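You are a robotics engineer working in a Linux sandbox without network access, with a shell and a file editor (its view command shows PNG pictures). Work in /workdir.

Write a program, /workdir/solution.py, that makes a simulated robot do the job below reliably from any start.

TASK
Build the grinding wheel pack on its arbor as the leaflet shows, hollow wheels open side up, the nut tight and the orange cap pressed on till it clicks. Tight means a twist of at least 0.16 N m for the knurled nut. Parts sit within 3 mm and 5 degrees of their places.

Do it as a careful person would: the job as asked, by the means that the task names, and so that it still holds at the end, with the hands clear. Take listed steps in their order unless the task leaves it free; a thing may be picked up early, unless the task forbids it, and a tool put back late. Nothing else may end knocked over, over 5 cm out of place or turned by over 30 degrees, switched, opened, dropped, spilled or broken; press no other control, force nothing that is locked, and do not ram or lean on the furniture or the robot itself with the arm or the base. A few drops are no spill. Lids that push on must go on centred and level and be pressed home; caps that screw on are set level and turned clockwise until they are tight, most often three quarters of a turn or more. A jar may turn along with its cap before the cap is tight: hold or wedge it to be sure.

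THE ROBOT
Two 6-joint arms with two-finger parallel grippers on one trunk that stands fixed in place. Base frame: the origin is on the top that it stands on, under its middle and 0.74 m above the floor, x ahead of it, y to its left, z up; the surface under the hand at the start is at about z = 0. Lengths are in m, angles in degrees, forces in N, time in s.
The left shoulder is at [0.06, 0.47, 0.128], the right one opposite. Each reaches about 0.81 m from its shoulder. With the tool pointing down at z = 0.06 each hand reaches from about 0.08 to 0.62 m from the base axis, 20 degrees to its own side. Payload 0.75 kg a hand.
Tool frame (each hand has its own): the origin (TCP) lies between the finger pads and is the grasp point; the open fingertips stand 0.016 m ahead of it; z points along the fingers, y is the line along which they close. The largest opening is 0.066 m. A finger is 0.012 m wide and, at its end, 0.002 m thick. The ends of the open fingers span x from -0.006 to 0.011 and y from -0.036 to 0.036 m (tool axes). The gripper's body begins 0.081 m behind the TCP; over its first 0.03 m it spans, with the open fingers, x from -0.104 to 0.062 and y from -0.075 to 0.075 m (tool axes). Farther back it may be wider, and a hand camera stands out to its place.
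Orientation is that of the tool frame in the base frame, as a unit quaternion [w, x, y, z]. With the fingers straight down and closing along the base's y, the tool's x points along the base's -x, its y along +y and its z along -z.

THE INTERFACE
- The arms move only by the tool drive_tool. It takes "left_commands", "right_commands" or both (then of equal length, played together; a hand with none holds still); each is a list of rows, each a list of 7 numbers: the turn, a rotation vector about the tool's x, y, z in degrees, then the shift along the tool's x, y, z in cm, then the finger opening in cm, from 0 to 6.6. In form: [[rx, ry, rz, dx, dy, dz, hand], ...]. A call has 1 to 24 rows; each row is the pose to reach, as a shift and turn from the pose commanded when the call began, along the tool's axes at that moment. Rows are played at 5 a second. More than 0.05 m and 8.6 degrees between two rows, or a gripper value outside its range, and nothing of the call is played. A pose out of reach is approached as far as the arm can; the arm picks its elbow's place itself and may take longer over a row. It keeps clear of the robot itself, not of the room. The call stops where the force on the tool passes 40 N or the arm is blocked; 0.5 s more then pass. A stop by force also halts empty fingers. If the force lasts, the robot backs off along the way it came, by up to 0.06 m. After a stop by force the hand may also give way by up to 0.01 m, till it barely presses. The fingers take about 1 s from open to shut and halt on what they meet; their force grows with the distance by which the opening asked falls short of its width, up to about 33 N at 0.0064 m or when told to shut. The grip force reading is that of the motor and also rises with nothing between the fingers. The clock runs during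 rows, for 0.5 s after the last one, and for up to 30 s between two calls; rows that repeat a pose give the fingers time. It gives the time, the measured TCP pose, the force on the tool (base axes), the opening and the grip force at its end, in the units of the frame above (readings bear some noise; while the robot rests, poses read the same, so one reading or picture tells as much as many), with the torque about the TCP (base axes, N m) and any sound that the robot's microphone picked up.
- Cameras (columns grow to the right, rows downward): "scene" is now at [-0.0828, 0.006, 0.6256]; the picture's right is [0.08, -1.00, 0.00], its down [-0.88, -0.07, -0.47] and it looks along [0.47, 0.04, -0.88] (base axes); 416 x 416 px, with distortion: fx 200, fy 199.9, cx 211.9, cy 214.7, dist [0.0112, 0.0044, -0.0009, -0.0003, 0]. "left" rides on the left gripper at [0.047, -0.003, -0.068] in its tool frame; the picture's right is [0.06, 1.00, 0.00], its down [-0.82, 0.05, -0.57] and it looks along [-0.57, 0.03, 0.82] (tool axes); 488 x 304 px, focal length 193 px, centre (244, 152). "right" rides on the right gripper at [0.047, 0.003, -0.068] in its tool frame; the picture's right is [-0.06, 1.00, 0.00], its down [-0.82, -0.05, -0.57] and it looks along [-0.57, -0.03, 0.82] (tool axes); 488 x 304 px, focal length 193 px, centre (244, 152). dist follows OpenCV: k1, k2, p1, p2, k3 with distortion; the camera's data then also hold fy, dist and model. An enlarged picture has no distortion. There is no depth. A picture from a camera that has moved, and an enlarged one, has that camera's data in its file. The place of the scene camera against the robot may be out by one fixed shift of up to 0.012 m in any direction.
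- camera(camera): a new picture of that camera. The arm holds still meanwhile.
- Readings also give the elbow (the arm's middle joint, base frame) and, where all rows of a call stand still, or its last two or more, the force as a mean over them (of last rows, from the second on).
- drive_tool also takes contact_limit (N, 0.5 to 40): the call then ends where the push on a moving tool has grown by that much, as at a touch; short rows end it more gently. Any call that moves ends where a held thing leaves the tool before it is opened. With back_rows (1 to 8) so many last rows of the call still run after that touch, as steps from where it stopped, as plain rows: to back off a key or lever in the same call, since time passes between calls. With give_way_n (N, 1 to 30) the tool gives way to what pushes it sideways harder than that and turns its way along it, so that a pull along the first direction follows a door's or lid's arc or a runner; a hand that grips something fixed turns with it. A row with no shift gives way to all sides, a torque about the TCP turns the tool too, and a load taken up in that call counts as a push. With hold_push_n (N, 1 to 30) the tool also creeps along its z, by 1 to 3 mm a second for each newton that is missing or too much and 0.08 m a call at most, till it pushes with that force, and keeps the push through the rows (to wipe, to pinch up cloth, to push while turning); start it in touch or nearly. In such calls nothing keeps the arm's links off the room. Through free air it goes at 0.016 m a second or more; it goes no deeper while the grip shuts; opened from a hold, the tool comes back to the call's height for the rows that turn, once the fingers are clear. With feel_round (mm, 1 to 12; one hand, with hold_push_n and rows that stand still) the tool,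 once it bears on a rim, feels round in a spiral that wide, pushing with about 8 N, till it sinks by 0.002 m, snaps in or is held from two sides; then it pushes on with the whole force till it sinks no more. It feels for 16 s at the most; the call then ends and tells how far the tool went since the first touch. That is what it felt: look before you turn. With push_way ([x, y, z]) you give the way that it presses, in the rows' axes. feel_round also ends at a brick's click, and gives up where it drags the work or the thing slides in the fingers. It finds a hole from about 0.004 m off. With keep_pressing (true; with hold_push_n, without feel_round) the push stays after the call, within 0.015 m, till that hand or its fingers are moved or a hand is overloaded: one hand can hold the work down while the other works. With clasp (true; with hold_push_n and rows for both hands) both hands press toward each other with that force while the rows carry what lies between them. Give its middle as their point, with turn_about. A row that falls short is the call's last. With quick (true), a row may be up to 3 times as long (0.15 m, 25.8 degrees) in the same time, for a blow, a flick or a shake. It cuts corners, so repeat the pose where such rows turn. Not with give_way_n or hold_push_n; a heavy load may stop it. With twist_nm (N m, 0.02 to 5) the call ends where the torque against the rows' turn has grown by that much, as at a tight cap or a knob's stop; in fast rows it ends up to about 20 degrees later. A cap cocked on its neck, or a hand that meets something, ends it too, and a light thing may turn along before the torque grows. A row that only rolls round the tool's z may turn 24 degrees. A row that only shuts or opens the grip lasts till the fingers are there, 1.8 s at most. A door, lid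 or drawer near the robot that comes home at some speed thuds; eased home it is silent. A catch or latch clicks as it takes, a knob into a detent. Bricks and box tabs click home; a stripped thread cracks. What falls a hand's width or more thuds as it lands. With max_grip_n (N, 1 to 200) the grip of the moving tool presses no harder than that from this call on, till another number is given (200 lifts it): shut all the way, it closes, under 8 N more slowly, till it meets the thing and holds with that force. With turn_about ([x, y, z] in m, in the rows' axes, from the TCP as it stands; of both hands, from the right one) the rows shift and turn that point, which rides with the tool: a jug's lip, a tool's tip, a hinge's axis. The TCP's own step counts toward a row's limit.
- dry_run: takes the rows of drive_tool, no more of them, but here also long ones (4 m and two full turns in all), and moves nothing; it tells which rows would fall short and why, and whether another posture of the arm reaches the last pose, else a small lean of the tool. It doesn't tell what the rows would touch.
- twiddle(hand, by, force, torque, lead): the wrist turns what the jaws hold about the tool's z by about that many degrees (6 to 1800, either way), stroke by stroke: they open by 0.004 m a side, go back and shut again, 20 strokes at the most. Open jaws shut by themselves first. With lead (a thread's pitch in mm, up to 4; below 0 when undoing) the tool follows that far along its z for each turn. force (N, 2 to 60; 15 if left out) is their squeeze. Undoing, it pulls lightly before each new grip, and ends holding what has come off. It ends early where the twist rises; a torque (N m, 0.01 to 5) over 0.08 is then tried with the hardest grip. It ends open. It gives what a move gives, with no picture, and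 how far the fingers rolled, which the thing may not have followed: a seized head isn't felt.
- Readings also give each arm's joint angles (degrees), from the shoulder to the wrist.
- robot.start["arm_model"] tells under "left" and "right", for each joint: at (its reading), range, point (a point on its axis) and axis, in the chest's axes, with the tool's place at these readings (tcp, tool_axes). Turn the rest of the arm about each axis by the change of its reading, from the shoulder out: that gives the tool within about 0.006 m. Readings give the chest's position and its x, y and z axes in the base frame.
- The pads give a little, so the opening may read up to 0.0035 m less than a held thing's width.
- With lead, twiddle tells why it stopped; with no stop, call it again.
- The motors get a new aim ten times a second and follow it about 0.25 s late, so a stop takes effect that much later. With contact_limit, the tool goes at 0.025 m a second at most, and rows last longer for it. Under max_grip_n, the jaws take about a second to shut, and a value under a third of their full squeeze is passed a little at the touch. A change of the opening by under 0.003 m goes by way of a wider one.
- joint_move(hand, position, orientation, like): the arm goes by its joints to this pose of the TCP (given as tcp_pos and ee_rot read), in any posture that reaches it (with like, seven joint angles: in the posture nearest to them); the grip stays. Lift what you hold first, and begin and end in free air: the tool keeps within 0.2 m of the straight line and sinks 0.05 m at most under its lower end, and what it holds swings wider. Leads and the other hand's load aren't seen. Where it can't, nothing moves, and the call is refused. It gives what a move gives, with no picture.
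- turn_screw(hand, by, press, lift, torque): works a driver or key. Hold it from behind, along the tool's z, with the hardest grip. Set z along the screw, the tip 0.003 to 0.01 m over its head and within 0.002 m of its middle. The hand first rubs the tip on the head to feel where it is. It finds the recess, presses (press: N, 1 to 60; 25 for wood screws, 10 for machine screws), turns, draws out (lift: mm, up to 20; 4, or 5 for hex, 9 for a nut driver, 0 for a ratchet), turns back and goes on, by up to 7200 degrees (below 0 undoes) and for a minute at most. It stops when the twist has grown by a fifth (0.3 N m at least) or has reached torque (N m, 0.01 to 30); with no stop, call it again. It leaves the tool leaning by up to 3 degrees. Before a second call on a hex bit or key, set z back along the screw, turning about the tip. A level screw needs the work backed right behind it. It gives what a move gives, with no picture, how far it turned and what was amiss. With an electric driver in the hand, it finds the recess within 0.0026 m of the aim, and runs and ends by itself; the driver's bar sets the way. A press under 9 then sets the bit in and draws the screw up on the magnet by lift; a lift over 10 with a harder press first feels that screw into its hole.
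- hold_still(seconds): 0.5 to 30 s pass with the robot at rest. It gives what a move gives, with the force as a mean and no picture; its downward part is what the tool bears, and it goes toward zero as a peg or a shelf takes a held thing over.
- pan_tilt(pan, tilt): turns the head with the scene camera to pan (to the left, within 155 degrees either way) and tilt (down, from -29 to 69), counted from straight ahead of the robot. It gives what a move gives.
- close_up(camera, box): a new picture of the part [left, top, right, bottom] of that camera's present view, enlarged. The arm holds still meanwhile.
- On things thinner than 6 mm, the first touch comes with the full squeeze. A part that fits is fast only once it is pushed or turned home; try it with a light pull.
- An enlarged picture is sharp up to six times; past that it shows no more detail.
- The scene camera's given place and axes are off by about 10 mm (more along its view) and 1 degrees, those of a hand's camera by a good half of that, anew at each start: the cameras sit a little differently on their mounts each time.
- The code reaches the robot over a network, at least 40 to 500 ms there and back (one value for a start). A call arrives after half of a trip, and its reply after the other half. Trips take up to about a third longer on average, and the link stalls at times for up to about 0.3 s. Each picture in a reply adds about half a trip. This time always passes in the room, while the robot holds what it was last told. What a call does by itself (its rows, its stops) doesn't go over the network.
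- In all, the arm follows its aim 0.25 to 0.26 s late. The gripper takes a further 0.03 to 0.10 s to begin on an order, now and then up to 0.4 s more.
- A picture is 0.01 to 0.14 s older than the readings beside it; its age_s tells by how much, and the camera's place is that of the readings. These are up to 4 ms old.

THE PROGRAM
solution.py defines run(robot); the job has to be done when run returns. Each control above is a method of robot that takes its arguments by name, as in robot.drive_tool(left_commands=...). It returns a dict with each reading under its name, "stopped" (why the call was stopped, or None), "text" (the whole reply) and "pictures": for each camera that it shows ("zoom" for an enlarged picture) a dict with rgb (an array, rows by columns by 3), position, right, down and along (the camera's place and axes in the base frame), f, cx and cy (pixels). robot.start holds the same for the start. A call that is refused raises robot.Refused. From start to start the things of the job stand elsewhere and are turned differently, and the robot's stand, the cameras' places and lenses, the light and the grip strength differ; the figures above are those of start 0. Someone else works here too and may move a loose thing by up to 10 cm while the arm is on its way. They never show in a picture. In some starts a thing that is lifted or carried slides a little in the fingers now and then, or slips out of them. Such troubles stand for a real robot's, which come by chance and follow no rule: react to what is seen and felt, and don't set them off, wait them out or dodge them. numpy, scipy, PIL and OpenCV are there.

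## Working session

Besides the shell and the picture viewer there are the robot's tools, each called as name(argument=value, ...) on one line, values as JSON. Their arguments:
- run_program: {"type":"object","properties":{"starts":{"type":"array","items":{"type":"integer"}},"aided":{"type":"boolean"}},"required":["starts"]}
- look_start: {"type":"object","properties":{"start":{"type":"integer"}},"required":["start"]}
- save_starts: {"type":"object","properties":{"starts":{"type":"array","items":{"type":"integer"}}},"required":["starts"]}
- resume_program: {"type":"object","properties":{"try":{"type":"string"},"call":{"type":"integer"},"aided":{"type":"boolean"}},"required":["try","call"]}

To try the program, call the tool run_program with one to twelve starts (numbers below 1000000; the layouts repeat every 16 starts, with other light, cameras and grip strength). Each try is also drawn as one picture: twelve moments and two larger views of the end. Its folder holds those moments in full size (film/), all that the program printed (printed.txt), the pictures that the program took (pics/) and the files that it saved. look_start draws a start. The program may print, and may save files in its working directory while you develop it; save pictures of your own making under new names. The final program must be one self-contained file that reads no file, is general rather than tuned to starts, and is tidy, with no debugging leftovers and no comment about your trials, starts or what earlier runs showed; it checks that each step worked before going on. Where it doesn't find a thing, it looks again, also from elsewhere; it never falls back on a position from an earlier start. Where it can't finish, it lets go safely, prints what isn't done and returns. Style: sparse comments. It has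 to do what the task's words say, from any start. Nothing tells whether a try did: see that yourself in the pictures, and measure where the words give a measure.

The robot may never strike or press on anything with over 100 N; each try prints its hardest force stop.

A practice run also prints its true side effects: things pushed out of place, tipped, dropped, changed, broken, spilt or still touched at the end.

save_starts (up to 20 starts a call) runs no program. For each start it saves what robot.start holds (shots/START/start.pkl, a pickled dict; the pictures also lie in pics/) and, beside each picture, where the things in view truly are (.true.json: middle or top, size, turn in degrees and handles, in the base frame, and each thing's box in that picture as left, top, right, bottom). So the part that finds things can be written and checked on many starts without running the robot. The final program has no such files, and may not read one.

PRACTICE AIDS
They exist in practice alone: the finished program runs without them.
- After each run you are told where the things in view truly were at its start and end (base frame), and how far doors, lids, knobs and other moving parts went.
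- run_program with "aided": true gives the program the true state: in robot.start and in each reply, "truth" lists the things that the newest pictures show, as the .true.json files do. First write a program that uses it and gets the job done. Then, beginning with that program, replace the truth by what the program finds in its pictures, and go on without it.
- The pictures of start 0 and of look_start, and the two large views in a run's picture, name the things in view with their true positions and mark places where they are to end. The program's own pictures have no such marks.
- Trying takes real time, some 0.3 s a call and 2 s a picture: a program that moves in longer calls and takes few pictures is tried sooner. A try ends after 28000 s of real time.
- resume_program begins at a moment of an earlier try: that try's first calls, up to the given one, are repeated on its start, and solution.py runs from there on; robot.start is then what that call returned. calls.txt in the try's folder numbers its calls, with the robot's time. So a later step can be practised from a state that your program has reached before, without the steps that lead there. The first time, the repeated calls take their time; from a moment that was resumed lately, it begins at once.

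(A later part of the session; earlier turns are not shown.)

```bash
cd /workdir && cat dev/a_geo.py dev/b_fit.py dev/c_models.py
```

```text
from functools import lru_cache

import cv2
import numpy as np
from scipy.optimize import least_squares
from scipy.spatial.transform import Rotation

MM = 0.001
X, Y, Z = np.eye(3)
DOWN = np.diag([-1.0, 1.0, -1.0])
norm = np.linalg.norm


def unit(v):
    return v / (norm(v, axis=-1, keepdims=True) + 1e-12)


def turn(degrees):
    return Rotation.from_rotvec(np.radians(degrees)).as_matrix()


def turn_of(R):
    return np.degrees(Rotation.from_matrix(R).as_rotvec())


def angle(a, b):
    return np.degrees(np.arccos(np.clip(unit(a) @ unit(b), -1, 1)))


def swing(a, b):
    """The least rotation that takes direction a to direction b."""
    axis = np.cross(a, b)
    if norm(axis) < 1e-9:
        axis = np.cross(a, X if abs(a[0]) < 0.9 else Y)
    return turn(unit(axis) * angle(a, b))


class Pose:
    def __init__(self, R=np.eye(3), p=np.zeros(3)):
        self.R, self.p = np.array(R, float), np.array(p, float)

    def __matmul__(self, other):
        return Pose(self.R @ other.R, self(other.p))

    def __call__(self, points):
        return np.asarray(points) @ self.R.T + self.p

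    @property
    def inv(self):
        return Pose(self.R.T, -self.p @ self.R)

    @property
    def z(self):
        return self.R[:, 2]

    def shifted(self, by):
        return Pose(self.R, self.p + by)

    def turned(self, R, about=None):
        about = self.p if about is None else about
        return Pose(R @ self.R, about + R @ (self.p - about))


def upright(p, axis=Z):
    return Pose(swing(Z, axis), p)
from a_geo import *  # DEV


COLOURS = {  # ranges of hue, saturation and value
    "green": ((115, 165), (0.3, 1), (0.15, 1)), "blue": ((208, 235), (0.5, 1), (0.15, 1)),
    "red": ((-12, 11), (0.5, 1), (0.12, 1)), "orange": ((11, 26), (0.58, 1), (0.3, 1)),
    "yellow": ((35, 58), (0.45, 1), (0.15, 1)), "wood": ((21, 35), (0.25, 0.62), (0.2, 0.9)),
    "black": ((-20, 340), (0, 0.35), (0, 0.28)), "steel": ((-20, 340), (0, 0.25), (0.25, 1))}


def sample(image, uv):
    flat = np.float32(uv.reshape(-1, 2) - 0.5)
    rows = len(flat) // 1000 + 1
    grid = np.resize(flat, (rows, 1000, 2))
    out = cv2.remap(image, grid, None, cv2.INTER_LINEAR, borderMode=cv2.BORDER_CONSTANT)
    return out.reshape(rows * 1000, -1)[:len(flat)].reshape(*uv.shape[:-1], out.size // (rows * 1000))


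class View:
    """A picture with its camera's pose, and the edges in it."""

    def __init__(self, picture, pose):
        self.rgb, self.pose, self.f = picture["rgb"], pose, picture["f"]
        self.centre = np.array([picture["cx"], picture["cy"]], float)
        self.size = np.array(self.rgb.shape[1::-1])
        self.free = np.ones(self.rgb.shape[:2], np.float32)
        self.image = cv2.GaussianBlur(np.float32(self.rgb) / 255, (0, 0), 1.0)
        tone = np.sqrt(self.image + 0.01)
        gx, gy = (cv2.Sobel(tone, cv2.CV_32F, *d) / 8 for d in ((1, 0), (0, 1)))
        self.tensor = np.dstack([(gx * gx).sum(2), (gx * gy).sum(2), (gy * gy).sum(2)])
        self.strength = np.sqrt(self.tensor[..., 0] + self.tensor[..., 2])
        self.floor = 3 * np.median(self.strength) + 0.004
        self.fields, self.tints = {}, {}

    def tint(self, colour):
        """The pixels of a colour."""
        if colour not in self.tints:
            hue, saturation, value = cv2.split(cv2.cvtColor(self.image, cv2.COLOR_RGB2HSV))
            ranges = zip(((hue + 20) % 360 - 20, saturation, value), COLOURS[colour])
            self.tints[colour] = np.float32(np.all([(c >= low) & (c <= high) for c, (low, high) in ranges], 0))
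        return self.tints[colour]

    def silhouette(self, points, margin=0):
        mask = np.zeros(self.free.shape, np.uint8)
        hull = cv2.convexHull(np.int32(np.clip(self.project(points), -5000, 5000)))
        cv2.fillPoly(mask, [hull], 1)
        return cv2.polylines(mask, [hull], True, 1, 2 * int(margin) + 1) > 0

    def project(self, points):
        local = (points - self.pose.p) @ self.pose.R
        return self.f * local[..., :2] / np.maximum(local[..., 2:], 5 * MM) + self.centre

    def ray(self, uv):
        flat = (np.asarray(uv, float) - self.centre) / self.f
        return unit(np.concatenate([flat, np.ones_like(flat[..., :1])], -1) @ self.pose.R.T)

    def on_level(self, uv, height):
        ray = self.ray(uv)
        return self.pose.p + ray * (height - self.pose.p[2]) / ray[..., 2:]

    def pixel_size(self, point):
        return max((point - self.pose.p) @ self.pose.z, 5 * MM) / self.f

    def lines(self, points, tangents):
        """Where edge points fall in the picture, and their normals there."""
        uv = self.project(points)
        along = unit(self.project(points + 0.1 * MM * tangents) - uv)
        return uv, along[..., ::-1] * [1, -1]

    def field(self, blur):
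        """Thin edges as doubled-angle vectors, spread by so many pixels."""
        if blur not in self.fields:
            a, b = self.tensor[..., 0] - self.tensor[..., 2], 2 * self.tensor[..., 1]
            way = np.arctan2(b, a) / 2
            step = np.dstack([np.cos(way), np.sin(way)])
            grid = np.dstack(np.meshgrid(*map(np.arange, self.size))) + 0.5
            beside = np.maximum(sample(self.strength, grid + step), sample(self.strength, grid - step))
            power = self.strength ** 2
            gain = (self.strength >= beside[..., 0]) / (power + self.floor ** 2)
            thin = np.float32(np.dstack([a * gain, b * gain]))
            self.fields[blur] = cv2.GaussianBlur(thin, (0, 0), blur) * np.float32(2.5 * blur)
        return self.fields[blur]

    def support(self, uv, normal, blur):
        field = sample(self.field(blur), uv)
        nx, ny = normal[..., 0], normal[..., 1]
        return np.clip(field[..., 0] * (nx * nx - ny * ny) + field[..., 1] * 2 * nx * ny, -0.3, 1)

    def nearest_edges(self, uv, normal, spread):
        """For each point the offset along its normal to the likeliest edge, and a weight."""
        offsets = np.arange(-np.ceil(2.5 * spread) - 1, np.ceil(2.5 * spread) + 1.1, 1.0)
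        t = sample(self.tensor, uv[:, None] + offsets[:, None] * normal[:, None])
        nx, ny = normal[:, :1], normal[:, 1:]
        across = t[..., 0] * nx * nx + 2 * t[..., 1] * nx * ny + t[..., 2] * ny * ny
        g = np.sqrt(np.maximum(across, 0))
        left, mid, right = g[:, :-2], g[:, 1:-1], g[:, 2:]
        peak = (mid > left) & (mid >= right) & (across > 0.7 * (t[..., 0] + t[..., 2]))[:, 1:-1]
        at = offsets[1:-1] + 0.5 * (left - right) / np.minimum(left - 2 * mid + right, -1e-9) * peak
        weight = peak * mid ** 2 / (mid ** 2 + self.floor ** 2) * np.exp(-0.5 * (at / spread) ** 2)
        best = np.arange(len(uv)), weight.argmax(1)
        return at[best], weight[best] * sample(self.free, uv)[:, 0]


def thinned(points, tangents, eye):
    """Leaves out the edge points that fall on others as seen from the eye."""
    across = swing(Z, eye)[:, :2]
    flat, ahead = (unit(p - eye) @ across * norm(eye) / MM for p in (points, points + 0.1 * MM * tangents))
    along, apart = unit(ahead - flat), flat[:, None] - flat
    near = (abs((apart * along).sum(2)) < 1.4) & (abs((apart * along[:, ::-1] * [1, -1]).sum(2)) < 0.5)
    kept = np.zeros(len(points), bool)
    for i in range(len(points)):
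        kept[i] = not (near[i] & kept).any()
    return points[kept], tangents[kept]


class Shape:
    """Bodies of revolution on one axis, each an outline of (radius, height) in mm."""
    CELL, RIM = 0.25, 30

    def __init__(self, *outlines, faint=()):
        self.outlines = [np.array(o, float) for o in outlines]
        corners = np.vstack(self.outlines)
        self.radius, self.low, self.high = corners[:, 0].max(), corners[:, 1].min(), corners[:, 1].max()
        self.circles = np.array([c for c in np.unique(corners, axis=0) if c[0] > 0 and tuple(c) not in faint])
        solid = np.zeros((int((self.high - self.low + 2 * self.RIM) / self.CELL), int((self.radius + self.RIM) / self.CELL)), np.uint8)
        for outline in self.outlines:
            cv2.fillPoly(solid, [np.int32(np.round((outline - [0, self.low - self.RIM]) / self.CELL))], 1)
        self.solid = cv2.erode(solid, np.ones((3, 3), np.uint8)) > 0
        self.gaps = cv2.distanceTransform(1 - solid, cv2.DIST_L2, 5) * self.CELL * MM
        self.cache = {}

    def cells(self, points):
        """The cells of the section that points (in mm) fall in, and how far beyond its border they lie."""
        row = (points[..., 2] - self.low + self.RIM) / self.CELL + 0.5
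        col = np.hypot(points[..., 0], points[..., 1]) / self.CELL + 0.5
        cell = np.clip(row, 0, self.solid.shape[0] - 1), np.minimum(col, self.solid.shape[1] - 1)
        return (cell[0].astype(int), cell[1].astype(int)), np.hypot(row - cell[0], col - cell[1]) * self.CELL

    def distance(self, points):
        cell, beyond = self.cells(points / MM)
        return self.gaps[cell] + 0.7 * beyond * MM

    def hides(self, points, eye):
        """Whether the body lies between these points and the eye, all in its own frame."""
        points, ray = points / MM, unit(eye - points)
        flat = np.maximum(ray[:, 0] ** 2 + ray[:, 1] ** 2, 1e-9)
        middle = -(points[:, :2] * ray[:, :2]).sum(1) / flat
        half = np.sqrt(np.maximum(middle ** 2 - ((points[:, :2] ** 2).sum(1) - self.radius ** 2) / flat, 0))
        ends = (np.array([[self.low], [self.high]]) - points[:, 2]) / np.where(abs(ray[:, 2]) > 1e-6, ray[:, 2], 1e-6)
        first = np.maximum(np.maximum(middle - half, ends.min(0)), 0.6)
        last = np.maximum(np.minimum(middle + half, ends.max(0)), first)
        steps = first[:, None] + (last - first)[:, None] * np.linspace(0, 1, 40) ** 1.5
        return self.solid[self.cells(points[:, None] + steps[..., None] * ray[:, None])[0]].any(1)

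    def facing(self, out, up):
        """The visible edges for an eye at (out, 0, up), in mm."""
        points, tangents = [], []
        for r, z in self.circles:
            way = np.linspace(0, 2 * np.pi, int(24 + 1.6 * r), endpoint=False)
            points.append(np.c_[r * np.cos(way), r * np.sin(way), 0 * way + z])
            tangents.append(np.c_[-np.sin(way), np.cos(way), 0 * way])
        for outline in self.outlines:
            for a, b in zip(outline, outline[1:]):
                rise = b - a
                cos = (a[0] - rise[0] * (a[1] - up) / rise[1]) / max(out, 1e-3) if abs(rise[1]) > 3 else 2
                if abs(cos) < 1 and a[0] > 0:
                    r, z = (a + np.linspace(0, 1, int(norm(rise) / 2.5) + 3)[1:-1, None] * rise).T
                    for sin in np.sqrt(1 - cos * cos) * np.array([1, -1]):
                        points.append(np.c_[r * cos, r * sin, z])
                        tangents.append(np.tile(unit(np.array([rise[0] * cos, rise[0] * sin, rise[1]])), (len(r), 1)))
        points, tangents = np.vstack(points) * MM, np.vstack(tangents)
        eye = np.array([out, 0, up]) * MM
        seen = ~self.hides(points, eye)
        return thinned(points[seen], tangents[seen], eye)

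    def edges(self, eye):
        """The visible edge points and their tangents, in the shape's own frame."""
        out, reach = np.hypot(eye[0], eye[1]), norm(eye)
        key = round(np.degrees(np.arctan2(out, eye[2])) / 2), round(np.log(reach) * 8)
        if key not in self.cache:
            lean, reach = np.radians(2 * key[0]), np.exp(key[1] / 8) / MM
            self.cache[key] = self.facing(reach * np.sin(lean), reach * np.cos(lean))
        R = turn(Z * np.degrees(np.arctan2(eye[1], eye[0])))
        points, tangents = self.cache[key]
        return points @ R.T, tangents @ R.T


def visible(view, shape, pose, screen=None):
    points, tangents = shape.edges(pose.inv(view.pose.p))
    if screen:
        body, place = screen
        seen = ~body.hides((place.inv @ pose)(points), place.inv(view.pose.p))
        points, tangents = points[seen], tangents[seen]
    return points, tangents


def match(view, shape, pose, screen=None, blur=1.0):
    """The share of the shape's edges that the picture shows, and the share that it could show."""
    points, tangents = visible(view, shape, pose, screen)
    uv, normal = view.lines(pose(points), tangents @ pose.R.T)
    free = sample(view.free, uv)[:, 0]
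    return (view.support(uv, normal, blur) * free).sum() / max(free.sum(), 10), free.sum() / max(len(free), 1)


def refine(view, shape, pose, spreads, slack=(20 * MM, 20), screen=None, prior=None):
    """Draws the pose onto the picture's edges; slack (m, degrees; alike or for each axis) ties it to the prior."""
    prior = prior or pose
    stiff = 3 / np.r_[slack[0] * np.ones(3), np.radians(slack[1]) * np.ones(3)]
    for spread in spreads:
        points, tangents = visible(view, shape, pose, screen)
        world = pose(points)
        uv, normal = view.lines(world, tangents @ pose.R.T)
        offset, weight = view.nearest_edges(uv, normal, spread)
        local = (world - view.pose.p) @ view.pose.R
        slope = np.c_[normal, -(normal * local[:, :2]).sum(1) / local[:, 2]] * view.f / local[:, 2:] @ view.pose.R.T
        rows = np.c_[slope, np.cross(world - pose.p, slope)]
        away = np.r_[prior.p - pose.p, np.radians(turn_of(prior.R @ pose.R.T))]
        weight = weight / spread ** 2
        step = np.linalg.solve(rows.T @ (rows * weight[:, None]) + np.diag(stiff ** 2),
                               rows.T @ (weight * offset) + stiff ** 2 * away)
        pose = Pose(turn(np.degrees(step[3:])) @ pose.R, pose.p + step[:3])
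    return pose


def scan(view, shape, pose, shifts, blur, screen=None):
    """The edge support of the pose under each of these shifts."""
    points, tangents = visible(view, shape, pose, screen)
    skip = max(1, len(points) // 130)
    world = pose(points[::skip])
    _, normal = view.lines(world, tangents[::skip] @ pose.R.T)
    return view.support(view.project(world + shifts[:, None]), normal, blur).mean(1)


def shifts_round(view, point, reach, step, depths=(0,)):
    ray = unit(point - view.pose.p)
    across = swing(Z, ray)[:, :2]
    line = np.arange(-round(reach / step), round(reach / step) + 1) * step
    flat = np.stack(np.meshgrid(line, line), -1).reshape(-1, 2)
    flat = flat[norm(flat, axis=1) <= reach * 1.05]
    return np.vstack([flat @ across.T + ray * depth for depth in depths])


def locate(view, shape, pose, reach, depth, slack=(20 * MM, 20), screen=None):
    """Seeks the shape within reach of a pose and fits it."""
    shifts = shifts_round(view, pose.p, reach, max(3 * view.pixel_size(pose.p), reach / 14),
                          np.linspace(-depth, depth, 2 * int(np.ceil(depth / (4 * MM))) + 1))
    start = pose.shifted(shifts[scan(view, shape, pose, shifts, 3, screen).argmax()])
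    return refine(view, shape, start, [5, 4, 3, 2, 2, 1.5, 1, 1], slack, screen)
from b_fit import *  # DEV


class Fingers:
    """The outline of both fingertips at an opening, in the tool frame."""
    LINES = [((8.4, 0, 16), (-1.4, 0, 16), 10, 0.15, 0.85),
             ((-1.4, 0, 16), (-16.1, 4.1, -24), 24, 0.05, 1),
             ((8.4, 1.85, 16), (12.4, 10.75, -4), 20, 0.08, 1)]

    def __init__(self, opening):
        points, tangents = [], []
        for side in (1, -1):
            for a, b, count, first, last in self.LINES:
                a, b = ((np.array(end) * MM + Y * opening / 2) * [1, side, 1] for end in (a, b))
                points.append(a + (b - a) * np.linspace(first, last, count)[:, None])
                tangents.append(np.tile(unit(b - a), (count, 1)))
        self.outline = np.vstack(points), np.vstack(tangents)

    def edges(self, eye):
        return self.outline


def finger_points(opening, side):
    sections = np.array([(-72, -31, 28, 4, 28), (-52, -26, 26, 4, 28), (-24, -16.1, 16.4, 3, 20), (16, -1.4, 8.4, 0, 1.9)])
    z = np.array([16, 12, 8, 3, -3, -10, -17, -24, -33, -42, -52, -62, -72])
    x0, x1, y0, y1 = (np.interp(z, sections[:, 0], column) for column in sections.T[1:])
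    points = np.vstack([np.c_[x, y, z] for x in (x0, (x0 + x1) / 2, x1) for y in (y0, y1)])
    return (points * MM + Y * opening / 2) * [1, side, 1]


def circle(radius, count):
    way = np.linspace(0, 2 * np.pi, count, endpoint=False)
    return np.c_[np.cos(way), np.sin(way), 0 * way] * radius


class Frame:
    """A closed run of straight edges, by its corners in mm."""

    def __init__(self, *corners):
        self.corners = np.array(corners) * MM
        sides = np.roll(self.corners, -1, 0) - self.corners
        along = np.linspace(0.03, 0.97, 60)[:, None, None]
        self.outline = (self.corners + along * sides).swapaxes(0, 1).reshape(-1, 3), unit(sides).repeat(60, 0)

    def edges(self, eye):
        return self.outline


BOARD = Frame((75, 115, 10), (75, -115, 10), (-75, -115, 10), (-75, 115, 10))
LEAFLET = Frame((0, 210, 2), (0, -210, 2), (152, -210, 265), (152, 210, 265))
PEGS = np.array([(x, y, 18) for x in (-40, 40) for y in (-80, 0, 80)]) * MM


def ring(radius, height, bore=10.25, marks=()):
    top = [(bore, height / 2 - 1)] + [(r, height / 2) for r in (bore + 1, *marks, radius)]
    return top + [(r, -z) for r, z in top[::-1]] + top[:1]


def bowl(height, floor, base, band):
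    low, high = -height / 2, height / 2
    return [(10.25, low + 1), (10.25, low + 7), (11.25, low + 8), (floor, low + 8), (24.75, high), (28, high),
            (28, high - band), (base, low), (11.25, low), (10.25, low + 1)]


class Part:
    def __init__(self, name, outline, colour, hollow=False):
        self.name, self.outline, self.colour, self.hollow = name, np.array(outline, float), colour, hollow
        self.shape = Shape(outline)
        self.radius, self.height = self.shape.radius * MM, 2 * self.shape.high * MM
        self.rise = 8 * MM if hollow else self.height
        rim = [self.outline[self.outline[:, 1] * side > -0.1] for side in (1, -1)]
        rim = np.unique([c for half in rim for c in half if c[0] >= 0.7 * self.shape.radius], axis=0)
        self.hull = np.vstack([circle(r, 16) + Z * z for r, z in rim]) * MM


POINTED = [(10.25, 4), (11.25, 5), (21.5, 5), (23.5, 5), (28, 0), (23.5, -5), (21.5, -5), (11.25, -5), (10.25, -4),
           (10.25, 4)]
SPACER = Part("short spacer", ring(15, 10), "steel")
NUT = Part("knurled nut", ring(15, 20, 8.25), "steel")
CAP = Part("orange cap", [(0, 8), (9, 8), (11, 6), (11, -8), (8, -8), (8, 5), (0, 5)], "orange", True)
PACK = [Part("back flange", ring(21, 9), "black"),
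        Part("flat wheel", ring(27, 10, marks=[21.5]), "green"),
        SPACER,
        Part("pointed wheel", POINTED, "yellow"),
        Part("long spacer", ring(15, 19), "yellow"),
        Part("dish wheel", bowl(14, 17.5, 20, 2), "blue", True),
        SPACER,
        Part("cup wheel", bowl(20, 18, 22, 3.5), "red", True),
        Part("clamp collar", ring(16.5, 9), "black"),
        NUT, CAP]
PEG = Part("peg", [(0, 8), (6, 8), (6, 3), (13.3, 3), (13.3, -3), (0, -3)], "steel")
SEAT, SHOULDER, TIP = 44 * MM, 134 * MM, 168 * MM
THREAD = 10 * MM  # how far the nut screws down from where it comes to rest


def seat_of(step):
    """The height of a part's foot in the finished pack."""
    return TIP - 7.5 * MM if PACK[step] is CAP else SEAT + sum(part.rise for part in PACK[:step])


class Arbor(Shape):
    """The arbor on its foot plate, with so many parts of the pack on it."""
    OUTLINE = [(0, 10), (32, 10), (32, 26), (19, 26), (19, 30.7), (22.2, 30.7), (22.2, 36), (17, 36), (17, 38.7),
               (22.2, 38.7), (22.2, 44), (10, 44), (10, 131.7), (8, 134.2), (8, 166), (6.25, 167.8), (0, 167.8)]

    def __init__(self, steps=0):
        stack = [part.outline + [0, (seat_of(i) + part.height / 2) / MM] for i, part in enumerate(PACK[:steps])]
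        super().__init__(self.OUTLINE, *stack, faint=[(32, 26), (19, 26), (19, 30.7), (17, 36), (17, 38.7)])

    @staticmethod
    @lru_cache(None)
    def after(steps):
        return Arbor(steps)

    def edges(self, eye):
        points, tangents = [], []
        along = np.linspace(-0.92, 0.92, 24)[:, None]
        for out, way, half, length in ((X, Y, 45, 50), (-X, Y, 45, 50), (Y, X, 50, 45), (-Y, X, 50, 45)):
            points.append(out * half + way * length * along + Z * (0.4 if eye @ out / MM > half + 3 else 8.2))
            tangents.append(way + 0 * along)
        spokes = circle(1, 10)
        for screw in ((36, 41), (36, -41), (-36, 41), (-36, -41)):
            for radius, height in ((2.15, 12.1), (4.55, 10.6)):
                points.append(spokes * radius + [*screw, height])
                tangents.append(np.cross(Z, spokes))
        points, tangents = np.vstack(points) * MM, np.vstack(tangents)
        seen = ~self.hides(points, eye)
        body = super().edges(eye)
        return np.vstack([body[0], points[seen]]), np.vstack([body[1], tangents[seen]])
```

```bash
cd /workdir && cat dev/d_arm.py dev/e_find.py
```

```text
from c_models import *  # DEV
from dbg import note, shot, keep  # DEV

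OPEN = 0.066


class Trouble(Exception):
    pass


def camera_pose(picture):
    axes = np.array([picture["right"], picture["down"], picture["along"]]).T
    return Pose(Rotation.from_matrix(axes).as_matrix(), picture["position"])


def facing_down(yaw, lean=0):
    return turn(Z * yaw) @ DOWN @ turn(-Y * lean)


def enlarged(robot, camera, lens, local, radius):
    """A close-up of what lies within the radius of a point in the camera's frame."""
    size = np.array(lens["rgb"].shape[1::-1])
    depth = max(local[2], 0.02)
    half = size / 2 * np.clip(2 * lens["f"] * radius / depth / size[1], 1 / 6, 1)
    middle = np.clip(lens["f"] * local[:2] / depth + [lens["cx"], lens["cy"]], half, size - half)
    box = [int(round(v)) for v in (*(middle - half), *(middle + half))]
    return robot.close_up(camera=camera, box=box)["pictures"]["zoom"]


class Arm:
    """One arm with its hand and camera. Poses are true ones: the readings less the joints' offsets."""
    JOINTS = [0, 1, 3, 4, 5, 6]

    def __init__(self, robot, side):
        self.robot, self.side, self.sign = robot, side, 1 if side == "left" else -1
        model = robot.start["arm_model"][side]
        chest = Pose(np.array(robot.start["chest axes"]).T, robot.start["chest position"])
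        self.rest, self.limits = np.array(model["at"])[self.JOINTS], np.array(model["range"])[self.JOINTS]
        self.points = chest(np.array(model["point"])[self.JOINTS])
        self.axes = unit(np.array(model["axis"])[self.JOINTS] @ chest.R.T)
        self.rest_tool = chest @ Pose(Rotation.from_matrix(np.array(model["tool_axes"]).T).as_matrix(), model["tcp"])
        self.shoulder, self.home = self.points[1], Pose(DOWN, [0.27, self.sign * 0.46, 0.22])
        self.offsets, self.slack, self.aim, self.load, self.sounds = np.zeros(6), np.zeros(6), OPEN, None, ""
        self.read(robot.start)
        self.lens = robot.start["pictures"][side]
        self.mount = self.stated_mount = self.pose.inv @ camera_pose(self.lens)

    def chain(self, joints):
        """The tool's pose at these joint angles, the Jacobian, and the joints' places."""
        link, points, axes = Pose(), [], []
        for R, point, axis in zip(turn(self.axes * (joints - self.rest)[:, None]), self.points, self.axes):
            points.append(link(point))
            axes.append(link.R @ axis)
            link = link @ Pose(R, point - R @ point)
        tool = link @ self.rest_tool
        return tool, np.vstack([np.cross(axes, tool.p - points).T, np.transpose(axes)]), points

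    def heading(self, point):
        return np.degrees(np.arctan2(*(point - self.shoulder)[1::-1]))

    def solve(self, pose, joints=None):
        """The joint angles for a pose, near the given ones or else with the elbow up; None out of reach."""
        if joints is None:
            heading = self.heading(pose.p - 0.2 * pose.z)
            yaw = np.degrees(np.arctan2(-pose.R[0, 1], pose.R[1, 1]))
            joints = np.array([-self.sign * heading, 0, 90, 0, 80, self.sign * ((yaw - heading + 180) % 360 - 180)])
        for _ in range(25):
            tool, jacobian, _ = self.chain(joints)
            miss = np.r_[pose.p - tool.p, np.radians(turn_of(pose.R @ tool.R.T))]
            if abs(miss).max() < 2e-5:
                return joints
            step = np.degrees(np.linalg.solve(jacobian.T @ jacobian + 1e-6 * np.eye(6), jacobian.T @ miss))
            joints = joints + step * min(1, 20 / abs(step).max())
        return None

    def reach(self, pose):
        """The joint angles for a pose that lies well within the arm's range, else None."""
        if norm(pose.p - 0.2 * pose.z - self.shoulder) < 0.59:
            joints = self.solve(pose)
            if joints is not None and self.allows(joints):
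                return joints

    def allows(self, joints):
        inside = abs(joints - self.limits.mean(1)) < np.ptp(self.limits, axis=1) / 2 - 7
        return inside.all() and joints[2] > 28 and abs(joints[3]) < 100 and joints[4] > 14

    @staticmethod
    def strain(joints):
        """How awkward a posture is."""
        return (0.15 * max(55 - joints[2], 0) + 0.15 * max(joints[2] - 142, 0) + 0.15 * max(35 - joints[4], 0)
                + 0.015 * abs(joints[3]) + 0.008 * abs(joints[5]))

    def read(self, reply):
        self.reply = reply
        self.sounds += str(reply.get("heard") or "")
        if reply.get("heard"): note('   heard', reply["heard"])  # DEV
        w, x, y, z = reply[self.side + "_ee_rot"]
        self.joints = np.array(reply[self.side + "_joint angles"])[self.JOINTS]
        self.note_pose(Pose(Rotation.from_quat([x, y, z, w]).as_matrix(), reply[self.side + "_tcp_pos"]))
        self.opening = reply[self.side + "_opening"]
        self.force, self.torque = np.array(reply[self.side + "_ft_force"]), np.array(reply[self.side + "_ft_torque"])

    def note_pose(self, stated):
        joints = self.solve(stated, self.joints)
        self.joints = self.joints if joints is None else joints

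    @property
    def pose(self):
        return self.chain(self.posture)[0]

    @property
    def posture(self):
        return self.joints + self.offsets

    @property
    def parked(self):
        return norm(self.pose.p - self.home.p) < 0.04

    def play(self):
        """Half of the band in which each joint sticks, in degrees."""
        return np.array([0.27, 1.5 * norm((self.pose.p - self.shoulder)[:2]), 0.5, 0.15, 0.2, 0.15])

    def drive(self, poses, **options):
        rows = [[*map(float, turn_of(pose.R)), *map(float, pose.p * 100), float(self.aim * 100)] for pose in poses]
        self.read(self.robot.drive_tool(**{self.side + "_commands": rows}, **options))
        return self.reply["stopped"]

    def follow(self, path, **options):
        """Drives through these poses, leading each joint by its play. Tells why it stopped, if it did."""
        path = list(path)
        while path:
            play, before, slack = self.play(), self.joints, self.slack
            origin = self.chain(before + slack)[0].inv
            joints, turning, rows = before, before, [Pose()]
            while path and len(rows) < 21:
                joints = self.solve(path.pop(0), joints + self.offsets)
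                if joints is None:
                    raise Trouble("a pose is out of reach")
                joints = joints - self.offsets
                moves = abs(joints - turning) > 0.08
                slack = np.where(moves, np.sign(joints - turning) * play, slack)
                turning = np.where(moves, joints, turning)
                rows += between(rows[-1], origin @ self.chain(joints + slack)[0], 0.047, 8)
            stopped = self.drive(rows[1:], **options)
            self.slack = np.clip(slack + (0 if stopped else joints - self.joints), -play, play)
            moved = (abs(self.joints - before) > 0.15) & ((self.joints - before) * slack > 0)
            self.slack = np.where(moved, slack, self.slack)
            if stopped:
                note('   stopped', stopped[:90])  # DEV
                return stopped

    def move(self, target, step=0.025, **options):
        """A straight move."""
        return self.follow(between(self.pose, target, step, 5, eased), **options)

    def arc(self, first, last):
        """The postures of an even swing between two."""
        way = norm(self.chain(first)[0].p - self.chain(last)[0].p)
        return [first + (last - first) * s for s in eased(max(way / 0.03, abs(last - first).max() / 6))]

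    def settle(self, target, across=1 * MM, along=2 * MM, tries=5, way=Z):
        """Moves until the tool is within these distances of the target, across and along the way."""
        for left in range(tries, -1, -1):
            miss = self.pose.p - target.p
            if norm(np.cross(miss, way)) < across and abs(miss @ way) < along \
                    and norm(turn_of(self.pose.R @ target.R.T)) < 1.2:
                return True
            if not left or self.move(target):
                return False
            note('   settle', (self.pose.p - target.p) / MM, turn_of(self.pose.R @ target.R.T), self.force)  # DEV

    def nudge(self, by):
        return self.drive([Pose(p=by @ self.pose.R)])

    def ease(self):
        """Takes back a downward push, so that the hand won't spring on when it lets go."""
        for _ in range(6):
            if self.force[2] > 4:
                self.nudge(Z * min(self.force[2], 20) * MM)

    def roll(self, degrees, **options):
        steps = np.linspace(0, degrees, int(abs(degrees) / 23.5) + 2)[1:]
        return self.drive([Pose(turn(Z * step)) for step in steps], **options)

    def fingers(self, opening):
        self.aim = min(opening, OPEN)
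        self.drive([Pose()] * 2)

    def snap(self, picture):
        self.note_pose(camera_pose(picture) @ self.stated_mount.inv)
        tool = self.pose
        view = View(picture, tool @ self.mount)
        for side in (1, -1):
            points = finger_points(self.opening, side)
            for near, far in ((16, -3), (-3, -24), (-24, -42)):
                view.free[view.silhouette(tool(points[(points[:, 2] < (near + 1) * MM) & (points[:, 2] > (far - 1) * MM)]), 3)] = 0
        return view

    def look(self, point, radius):
        return self.snap(enlarged(self.robot, self.side, self.lens, (self.pose @ self.mount).inv(point), radius))

    def find_mount(self):
        """Finds how the camera truly sits, from the fingertips in its picture."""
        picture = enlarged(self.robot, self.side, self.lens, Z * 0.09, 0.042)
        view, fingers = View(picture, self.stated_mount), Fingers(self.opening)
        light = np.clip((view.image.max(2) - 0.2) / 0.15, 0, 1)
        outline = View(dict(picture, rgb=np.uint8(np.dstack([light] * 3) * 200 + 30)), view.pose)
        shifts = shifts_round(view, Z * 16 * MM, 22 * MM, 1.5 * MM, np.arange(-22, 23, 2) * MM)
        seen = Pose(p=shifts[scan(outline, fingers, Pose(), shifts, view.f / 96).argmax()])
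        seen = refine(outline, fingers, seen, [4, 3, 2, 2], (20 * MM, 0.5))
        seen = refine(view, fingers, seen, [1.5, 1, 1, 1], (20 * MM, 2), prior=Pose())
        self.mount = self.first_mount = seen.inv @ self.stated_mount
        note('mount', self.side, seen.p / MM, turn_of(seen.R), match(view, fingers, seen)[0])  # DEV
        return match(view, fingers, seen)[0] > 0.6


def eased(steps):
    """Shares of a way of so many steps, with a gentle start and end."""
    if steps <= 2:
        return np.linspace(0, 1, int(np.ceil(max(steps, 1))) + 1)[1:]
    speed = np.r_[0.5, np.ones(int(np.ceil(steps)) - 1), 0.5]
    return np.cumsum(speed) / speed.sum()


def between(start, end, step, degrees, spacing=lambda steps: np.linspace(0, 1, int(steps) + 2)[1:]):
    spin = turn_of(end.R @ start.R.T)
    shares = spacing(max(norm(end.p - start.p) / step, norm(spin) / degrees))
    return [Pose(turn(spin * s) @ start.R, start.p + (end.p - start.p) * s) for s in shares]


def calibrate(arms, sightings, arbor, yaw):
    """Fits the joints' offsets and the arbor's place to the hands' sightings of the arbor."""
    spread = np.tile([0.6, 0.7, 0.7, 1.5, 1.5, 3, 0.5, 0.5, 0.5, 0.5, 0.5, 0.5], 2)

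    def unpack(values):
        for arm, own in zip(arms, values[3:].reshape(2, 12)):
            arm.offsets, arm.mount = own[:6], Pose(turn(own[6:9]), own[9:] * MM) @ arm.first_mount
        return Pose(turn(Z * values[2]), [values[0] * MM, values[1] * MM, 0])

    def misfit(values):
        place, misses = unpack(values), [values[3:] / spread, [(values[2] - yaw) / 0.3]]
        for arm, joints, seen in sightings:
            seen = arm.chain(joints + arm.offsets)[0] @ arm.mount @ seen
            misses += [(seen(Z * 0.1) - place(Z * 0.1)) / (0.6 * MM), turn_of(seen.R @ place.R.T) / 0.25]
        return np.concatenate(misses)

    fit = least_squares(misfit, np.r_[arbor.p[:2] / MM, yaw, np.zeros(24)], loss="soft_l1", max_nfev=25)
    note('calibrated', fit.x[:3], fit.x[3:15], fit.x[15:], 'worst', abs(fit.fun[25:]).max())  # DEV
    return unpack(fit.x)


class Head:
    def __init__(self, robot):
        self.robot, self.lens, self.error = robot, robot.start["pictures"]["scene"], Pose()

    def look(self, point, radius):
        picture = enlarged(self.robot, "scene", self.lens, (self.error @ camera_pose(self.lens)).inv(point), radius)
        return View(picture, self.error @ camera_pose(picture))
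from d_arm import *  # DEV

FLAT = (np.array([20, 20, 0.1]) * MM, [0.05, 0.05, 10])
GOLDEN = np.arange(150) + 0.5
AXES = np.c_[np.sqrt(1 - (1 - GOLDEN / 75) ** 2)[:, None] * np.c_[np.cos(2.4 * GOLDEN), np.sin(2.4 * GOLDEN)], 1 - GOLDEN / 75]


SURE, FAINT = 0.52, 0.3


def on_table(point):
    return -0.085 < point[0] < 0.62 and abs(point[1]) < 0.56


def grid(*lines):
    return np.stack(np.meshgrid(*lines), -1).reshape(-1, len(lines))


def search(view, shape, poses, shifts, blur):
    """These poses, each under its best shift, the best first."""
    scans = [(scan(view, shape, pose, shifts, blur), pose) for pose in poses]
    return [pose.shifted(shifts[scores.argmax()]) for scores, pose in sorted(scans, key=lambda s: -s[0].max())]


def find_leaflet(view):
    poses = [Pose(turn(Z * yaw), [0.42, y, 0]) for yaw in np.arange(-24, 25, 2) for y in (-0.1, 0.1)]
    shifts = grid(np.arange(-0.16, 0.16, 0.006), np.arange(-0.1, 0.1, 0.006), [0])
    fits = [refine(view, LEAFLET, pose, [3, 2, 2, 1.5, 1], (FLAT[0] + 3 * MM, np.add(FLAT[1], 1)))
            for pose in search(view, LEAFLET, poses, shifts, 2)[:5]]
    return max(fits, key=lambda pose: match(view, LEAFLET, pose)[0])


def find_boards(view):
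    spots = view.on_level(np.argwhere(view.free >= 0)[:, ::-1] + 0.5, 0.01).reshape(*view.free.shape, 3)
    wood = np.uint8(view.tint("wood") * (abs(spots[..., 1]) < 0.5) * (abs(spots[..., 0] - 0.25) < 0.3))
    wood = cv2.morphologyEx(cv2.morphologyEx(wood, cv2.MORPH_OPEN, np.ones((5, 5))), cv2.MORPH_CLOSE, np.ones((5, 5)))
    count, labels = cv2.connectedComponents(wood)
    boards = []
    for label in range(1, count):
        middle, size, yaw = cv2.minAreaRect(np.float32(spots[labels == label][:, :2]))
        if max(size) > 0.17 and min(size) > 0.1:
            pose = Pose(turn(Z * (yaw + 90 * (size[0] > size[1]))), [*middle, 0])
            boards.append(refine(view, BOARD, pose, [4, 3, 2, 1.5, 1], FLAT))
    return boards


def find_arbor(view, shape, guess, reach, depth, tilt, yaw):
    """The match and pose of the arbor, sought so many degrees round a guess."""
    middle = guess(Z * 0.04)
    turns = grid(*(np.linspace(-limit, limit, 2 * int(np.ceil(limit / 4)) + 1) for limit in (tilt, tilt, yaw)))
    shifts = shifts_round(view, middle, reach, max(3 * view.pixel_size(middle), reach / 14),
                          np.linspace(-depth, depth, 2 * int(np.ceil(depth / (8 * MM))) + 1))
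    poses = search(view, shape, [guess.turned(R, middle) for R in turn(turns)], shifts, 3)[:5]
    fits = [refine(view, shape, pose, [5, 4, 3, 3, 2, 2, 1.5, 1, 1]) for pose in poses]
    return max(((match(view, shape, pose)[0], pose) for pose in fits), key=lambda fit: fit[0])


def spots_of(view, part):
    """Round things of a part's colour in a picture, as (appeal, pixel)."""
    radius = part.radius / view.pixel_size(view.on_level(view.size / 2, 0.01))
    field = view.field(1.0) * view.free[..., None]
    roundness = cv2.GaussianBlur(norm(field, axis=2), (0, 0), 0.7 * radius) \
        - norm(cv2.GaussianBlur(field, (0, 0), 0.7 * radius), axis=2)
    tinted = cv2.GaussianBlur(view.tint(part.colour) * view.free, (0, 0), 0.7 * radius)
    appeal = roundness * radius * tinted * view.free
    spots = []
    while len(spots) < 12 and appeal.max() > 0.08:
        spots.append((appeal.max(), np.array(np.unravel_index(appeal.argmax(), appeal.shape)[::-1])))
        cv2.circle(appeal, tuple(map(int, spots[-1][1])), int(1.5 * radius), 0, -1)
    return spots


def likeness(view, part, pose, screen=None):
    """How well the part at this pose explains the picture, by its edges all round and its colour: 0 to 1."""
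    points, tangents = visible(view, part.shape, pose, screen)
    uv, normal = view.lines(pose(points), tangents @ pose.R.T)
    free = sample(view.free, uv)[:, 0]
    inside = view.silhouette(pose(part.hull)) & (view.free > 0)
    if inside.sum() < 30 or free.sum() < 0.3 * len(free) + 10:
        return 0
    support = view.support(uv, normal, 1.0) * free
    sector = np.int32((np.arctan2(*(uv - view.project(pose.p)).T) + np.pi) * 4 / np.pi) % 8
    shares = np.sort((np.bincount(sector, support, 8) + 0.5) / (np.bincount(sector, free, 8) + 1.5))
    edges = (support.sum() / free.sum() + shares[:3].mean()) / 2
    edges *= min(free.sum() / len(part.shape.edges(np.array([0.1, 0, 0.2]))[0]) / 0.8, 1) ** 0.4
    tint = view.tint(part.colour)
    colour = min(tint[inside].mean() / 0.45, 1)
    if part.colour != "steel" and not screen:
        around = view.silhouette(pose(part.hull), 0.3 * part.radius / view.pixel_size(pose.p) + 2) & (view.free > 0)
        colour *= tint[inside].sum() / max(tint[around].sum(), 1)
    ends = np.stack([view.project(pose(points + way * 1.8 * MM * tangents)) for way in (1, -1)], 1)
    drawn = cv2.polylines(np.zeros(inside.shape, np.uint8), np.int32(ends * 8 - 4), False, 1, 3, shift=3) > 0
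    strength = norm(view.field(1.0)[inside], axis=1) * np.minimum(view.strength[inside] / (4 * view.floor), 1)
    return edges * colour * (strength[drawn[inside]].sum() / max(strength.sum(), 1e-6)) ** 0.3


def fit_part(view, part, point, reach, depth=0.0, tilted=True):
    """The likeness and pose of a part that lies within reach of a point."""
    size = view.pixel_size(point)
    blur = int(np.clip(round(part.radius / size / 11), 2, 5))
    slack = (max(depth, 2 * MM) * 2, 20)
    shifts = shifts_round(view, point, reach, max(blur * size * 1.2, reach / 12),
                          np.linspace(-depth, depth, 2 * int(np.ceil(depth / (8 * MM))) + 1))
    poses = search(view, part.shape, [upright(point, way * Z) for way in ((1, -1) if part.hollow else (1,))], shifts, blur)
    if tilted:
        axes = AXES if part.hollow else AXES[:len(AXES) // 2]
        shifts = shifts_round(view, point, reach, max(blur * size * 1.2, reach / 8))
        poses += search(view, part.shape, [upright(point, axis) for axis in axes], shifts, blur)[:8]
    fits = [refine(view, part.shape, pose, [1.5 * blur, blur, blur, 2, 1.5, 1, 1], slack) for pose in poses]
    return max(((likeness(view, part, pose), pose) for pose in fits), key=lambda fit: fit[0])


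def overlap(part, point, other, place):
    return norm((point - place)[:2]) < 0.7 * (part.radius + other.radius)


def find_parts(views, parts):
    """What these views show of the parts, as (likeness, part, pose), the likeliest first and one to a place."""
    spots = []
    for part in {*parts, PEG}:
        seen = [(appeal * min(1, (view.size / 2 - abs(uv - view.size / 2)).min() / 50), view, view.on_level(uv, 0.016))
                for view in views for appeal, uv in spots_of(view, part)]
        own = []
        for _, view, point in sorted(seen, key=lambda spot: -spot[0]):
            if on_table(point) and all(norm(point - other) > part.radius for _, _, other in own):
                own.append((part, view, point))
        spots += own[:30 if part.colour == "steel" else 4]
    fits = [(*fit_part(view, part, point, 0.6 * part.radius + 3 * MM, 0, False), part) for part, view, point in spots]
    for part in set(parts):
        taken = [(kind, pose.p) for score, pose, kind in fits if score > (0.4 if kind is PEG else SURE)]
        if part.hollow or sum(kind is part for kind, _ in taken) < parts.count(part):
            open_spots = [(view, point) for kind, view, point in spots if kind is part
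                          and not any(other is not part and overlap(part, point, other, at) for other, at in taken)]
            fits += [(*fit_part(view, part, point, 0.6 * part.radius + 3 * MM), part) for view, point in open_spots[:8]]
    kept = []
    for score, pose, part in sorted(fits, key=lambda fit: -fit[0]):
        if score > FAINT and not any(overlap(part, pose.p, other, place.p) for _, other, place in kept):
            kept.append((score, part, pose))
    return [fit for fit in kept if fit[1] is not PEG]
```

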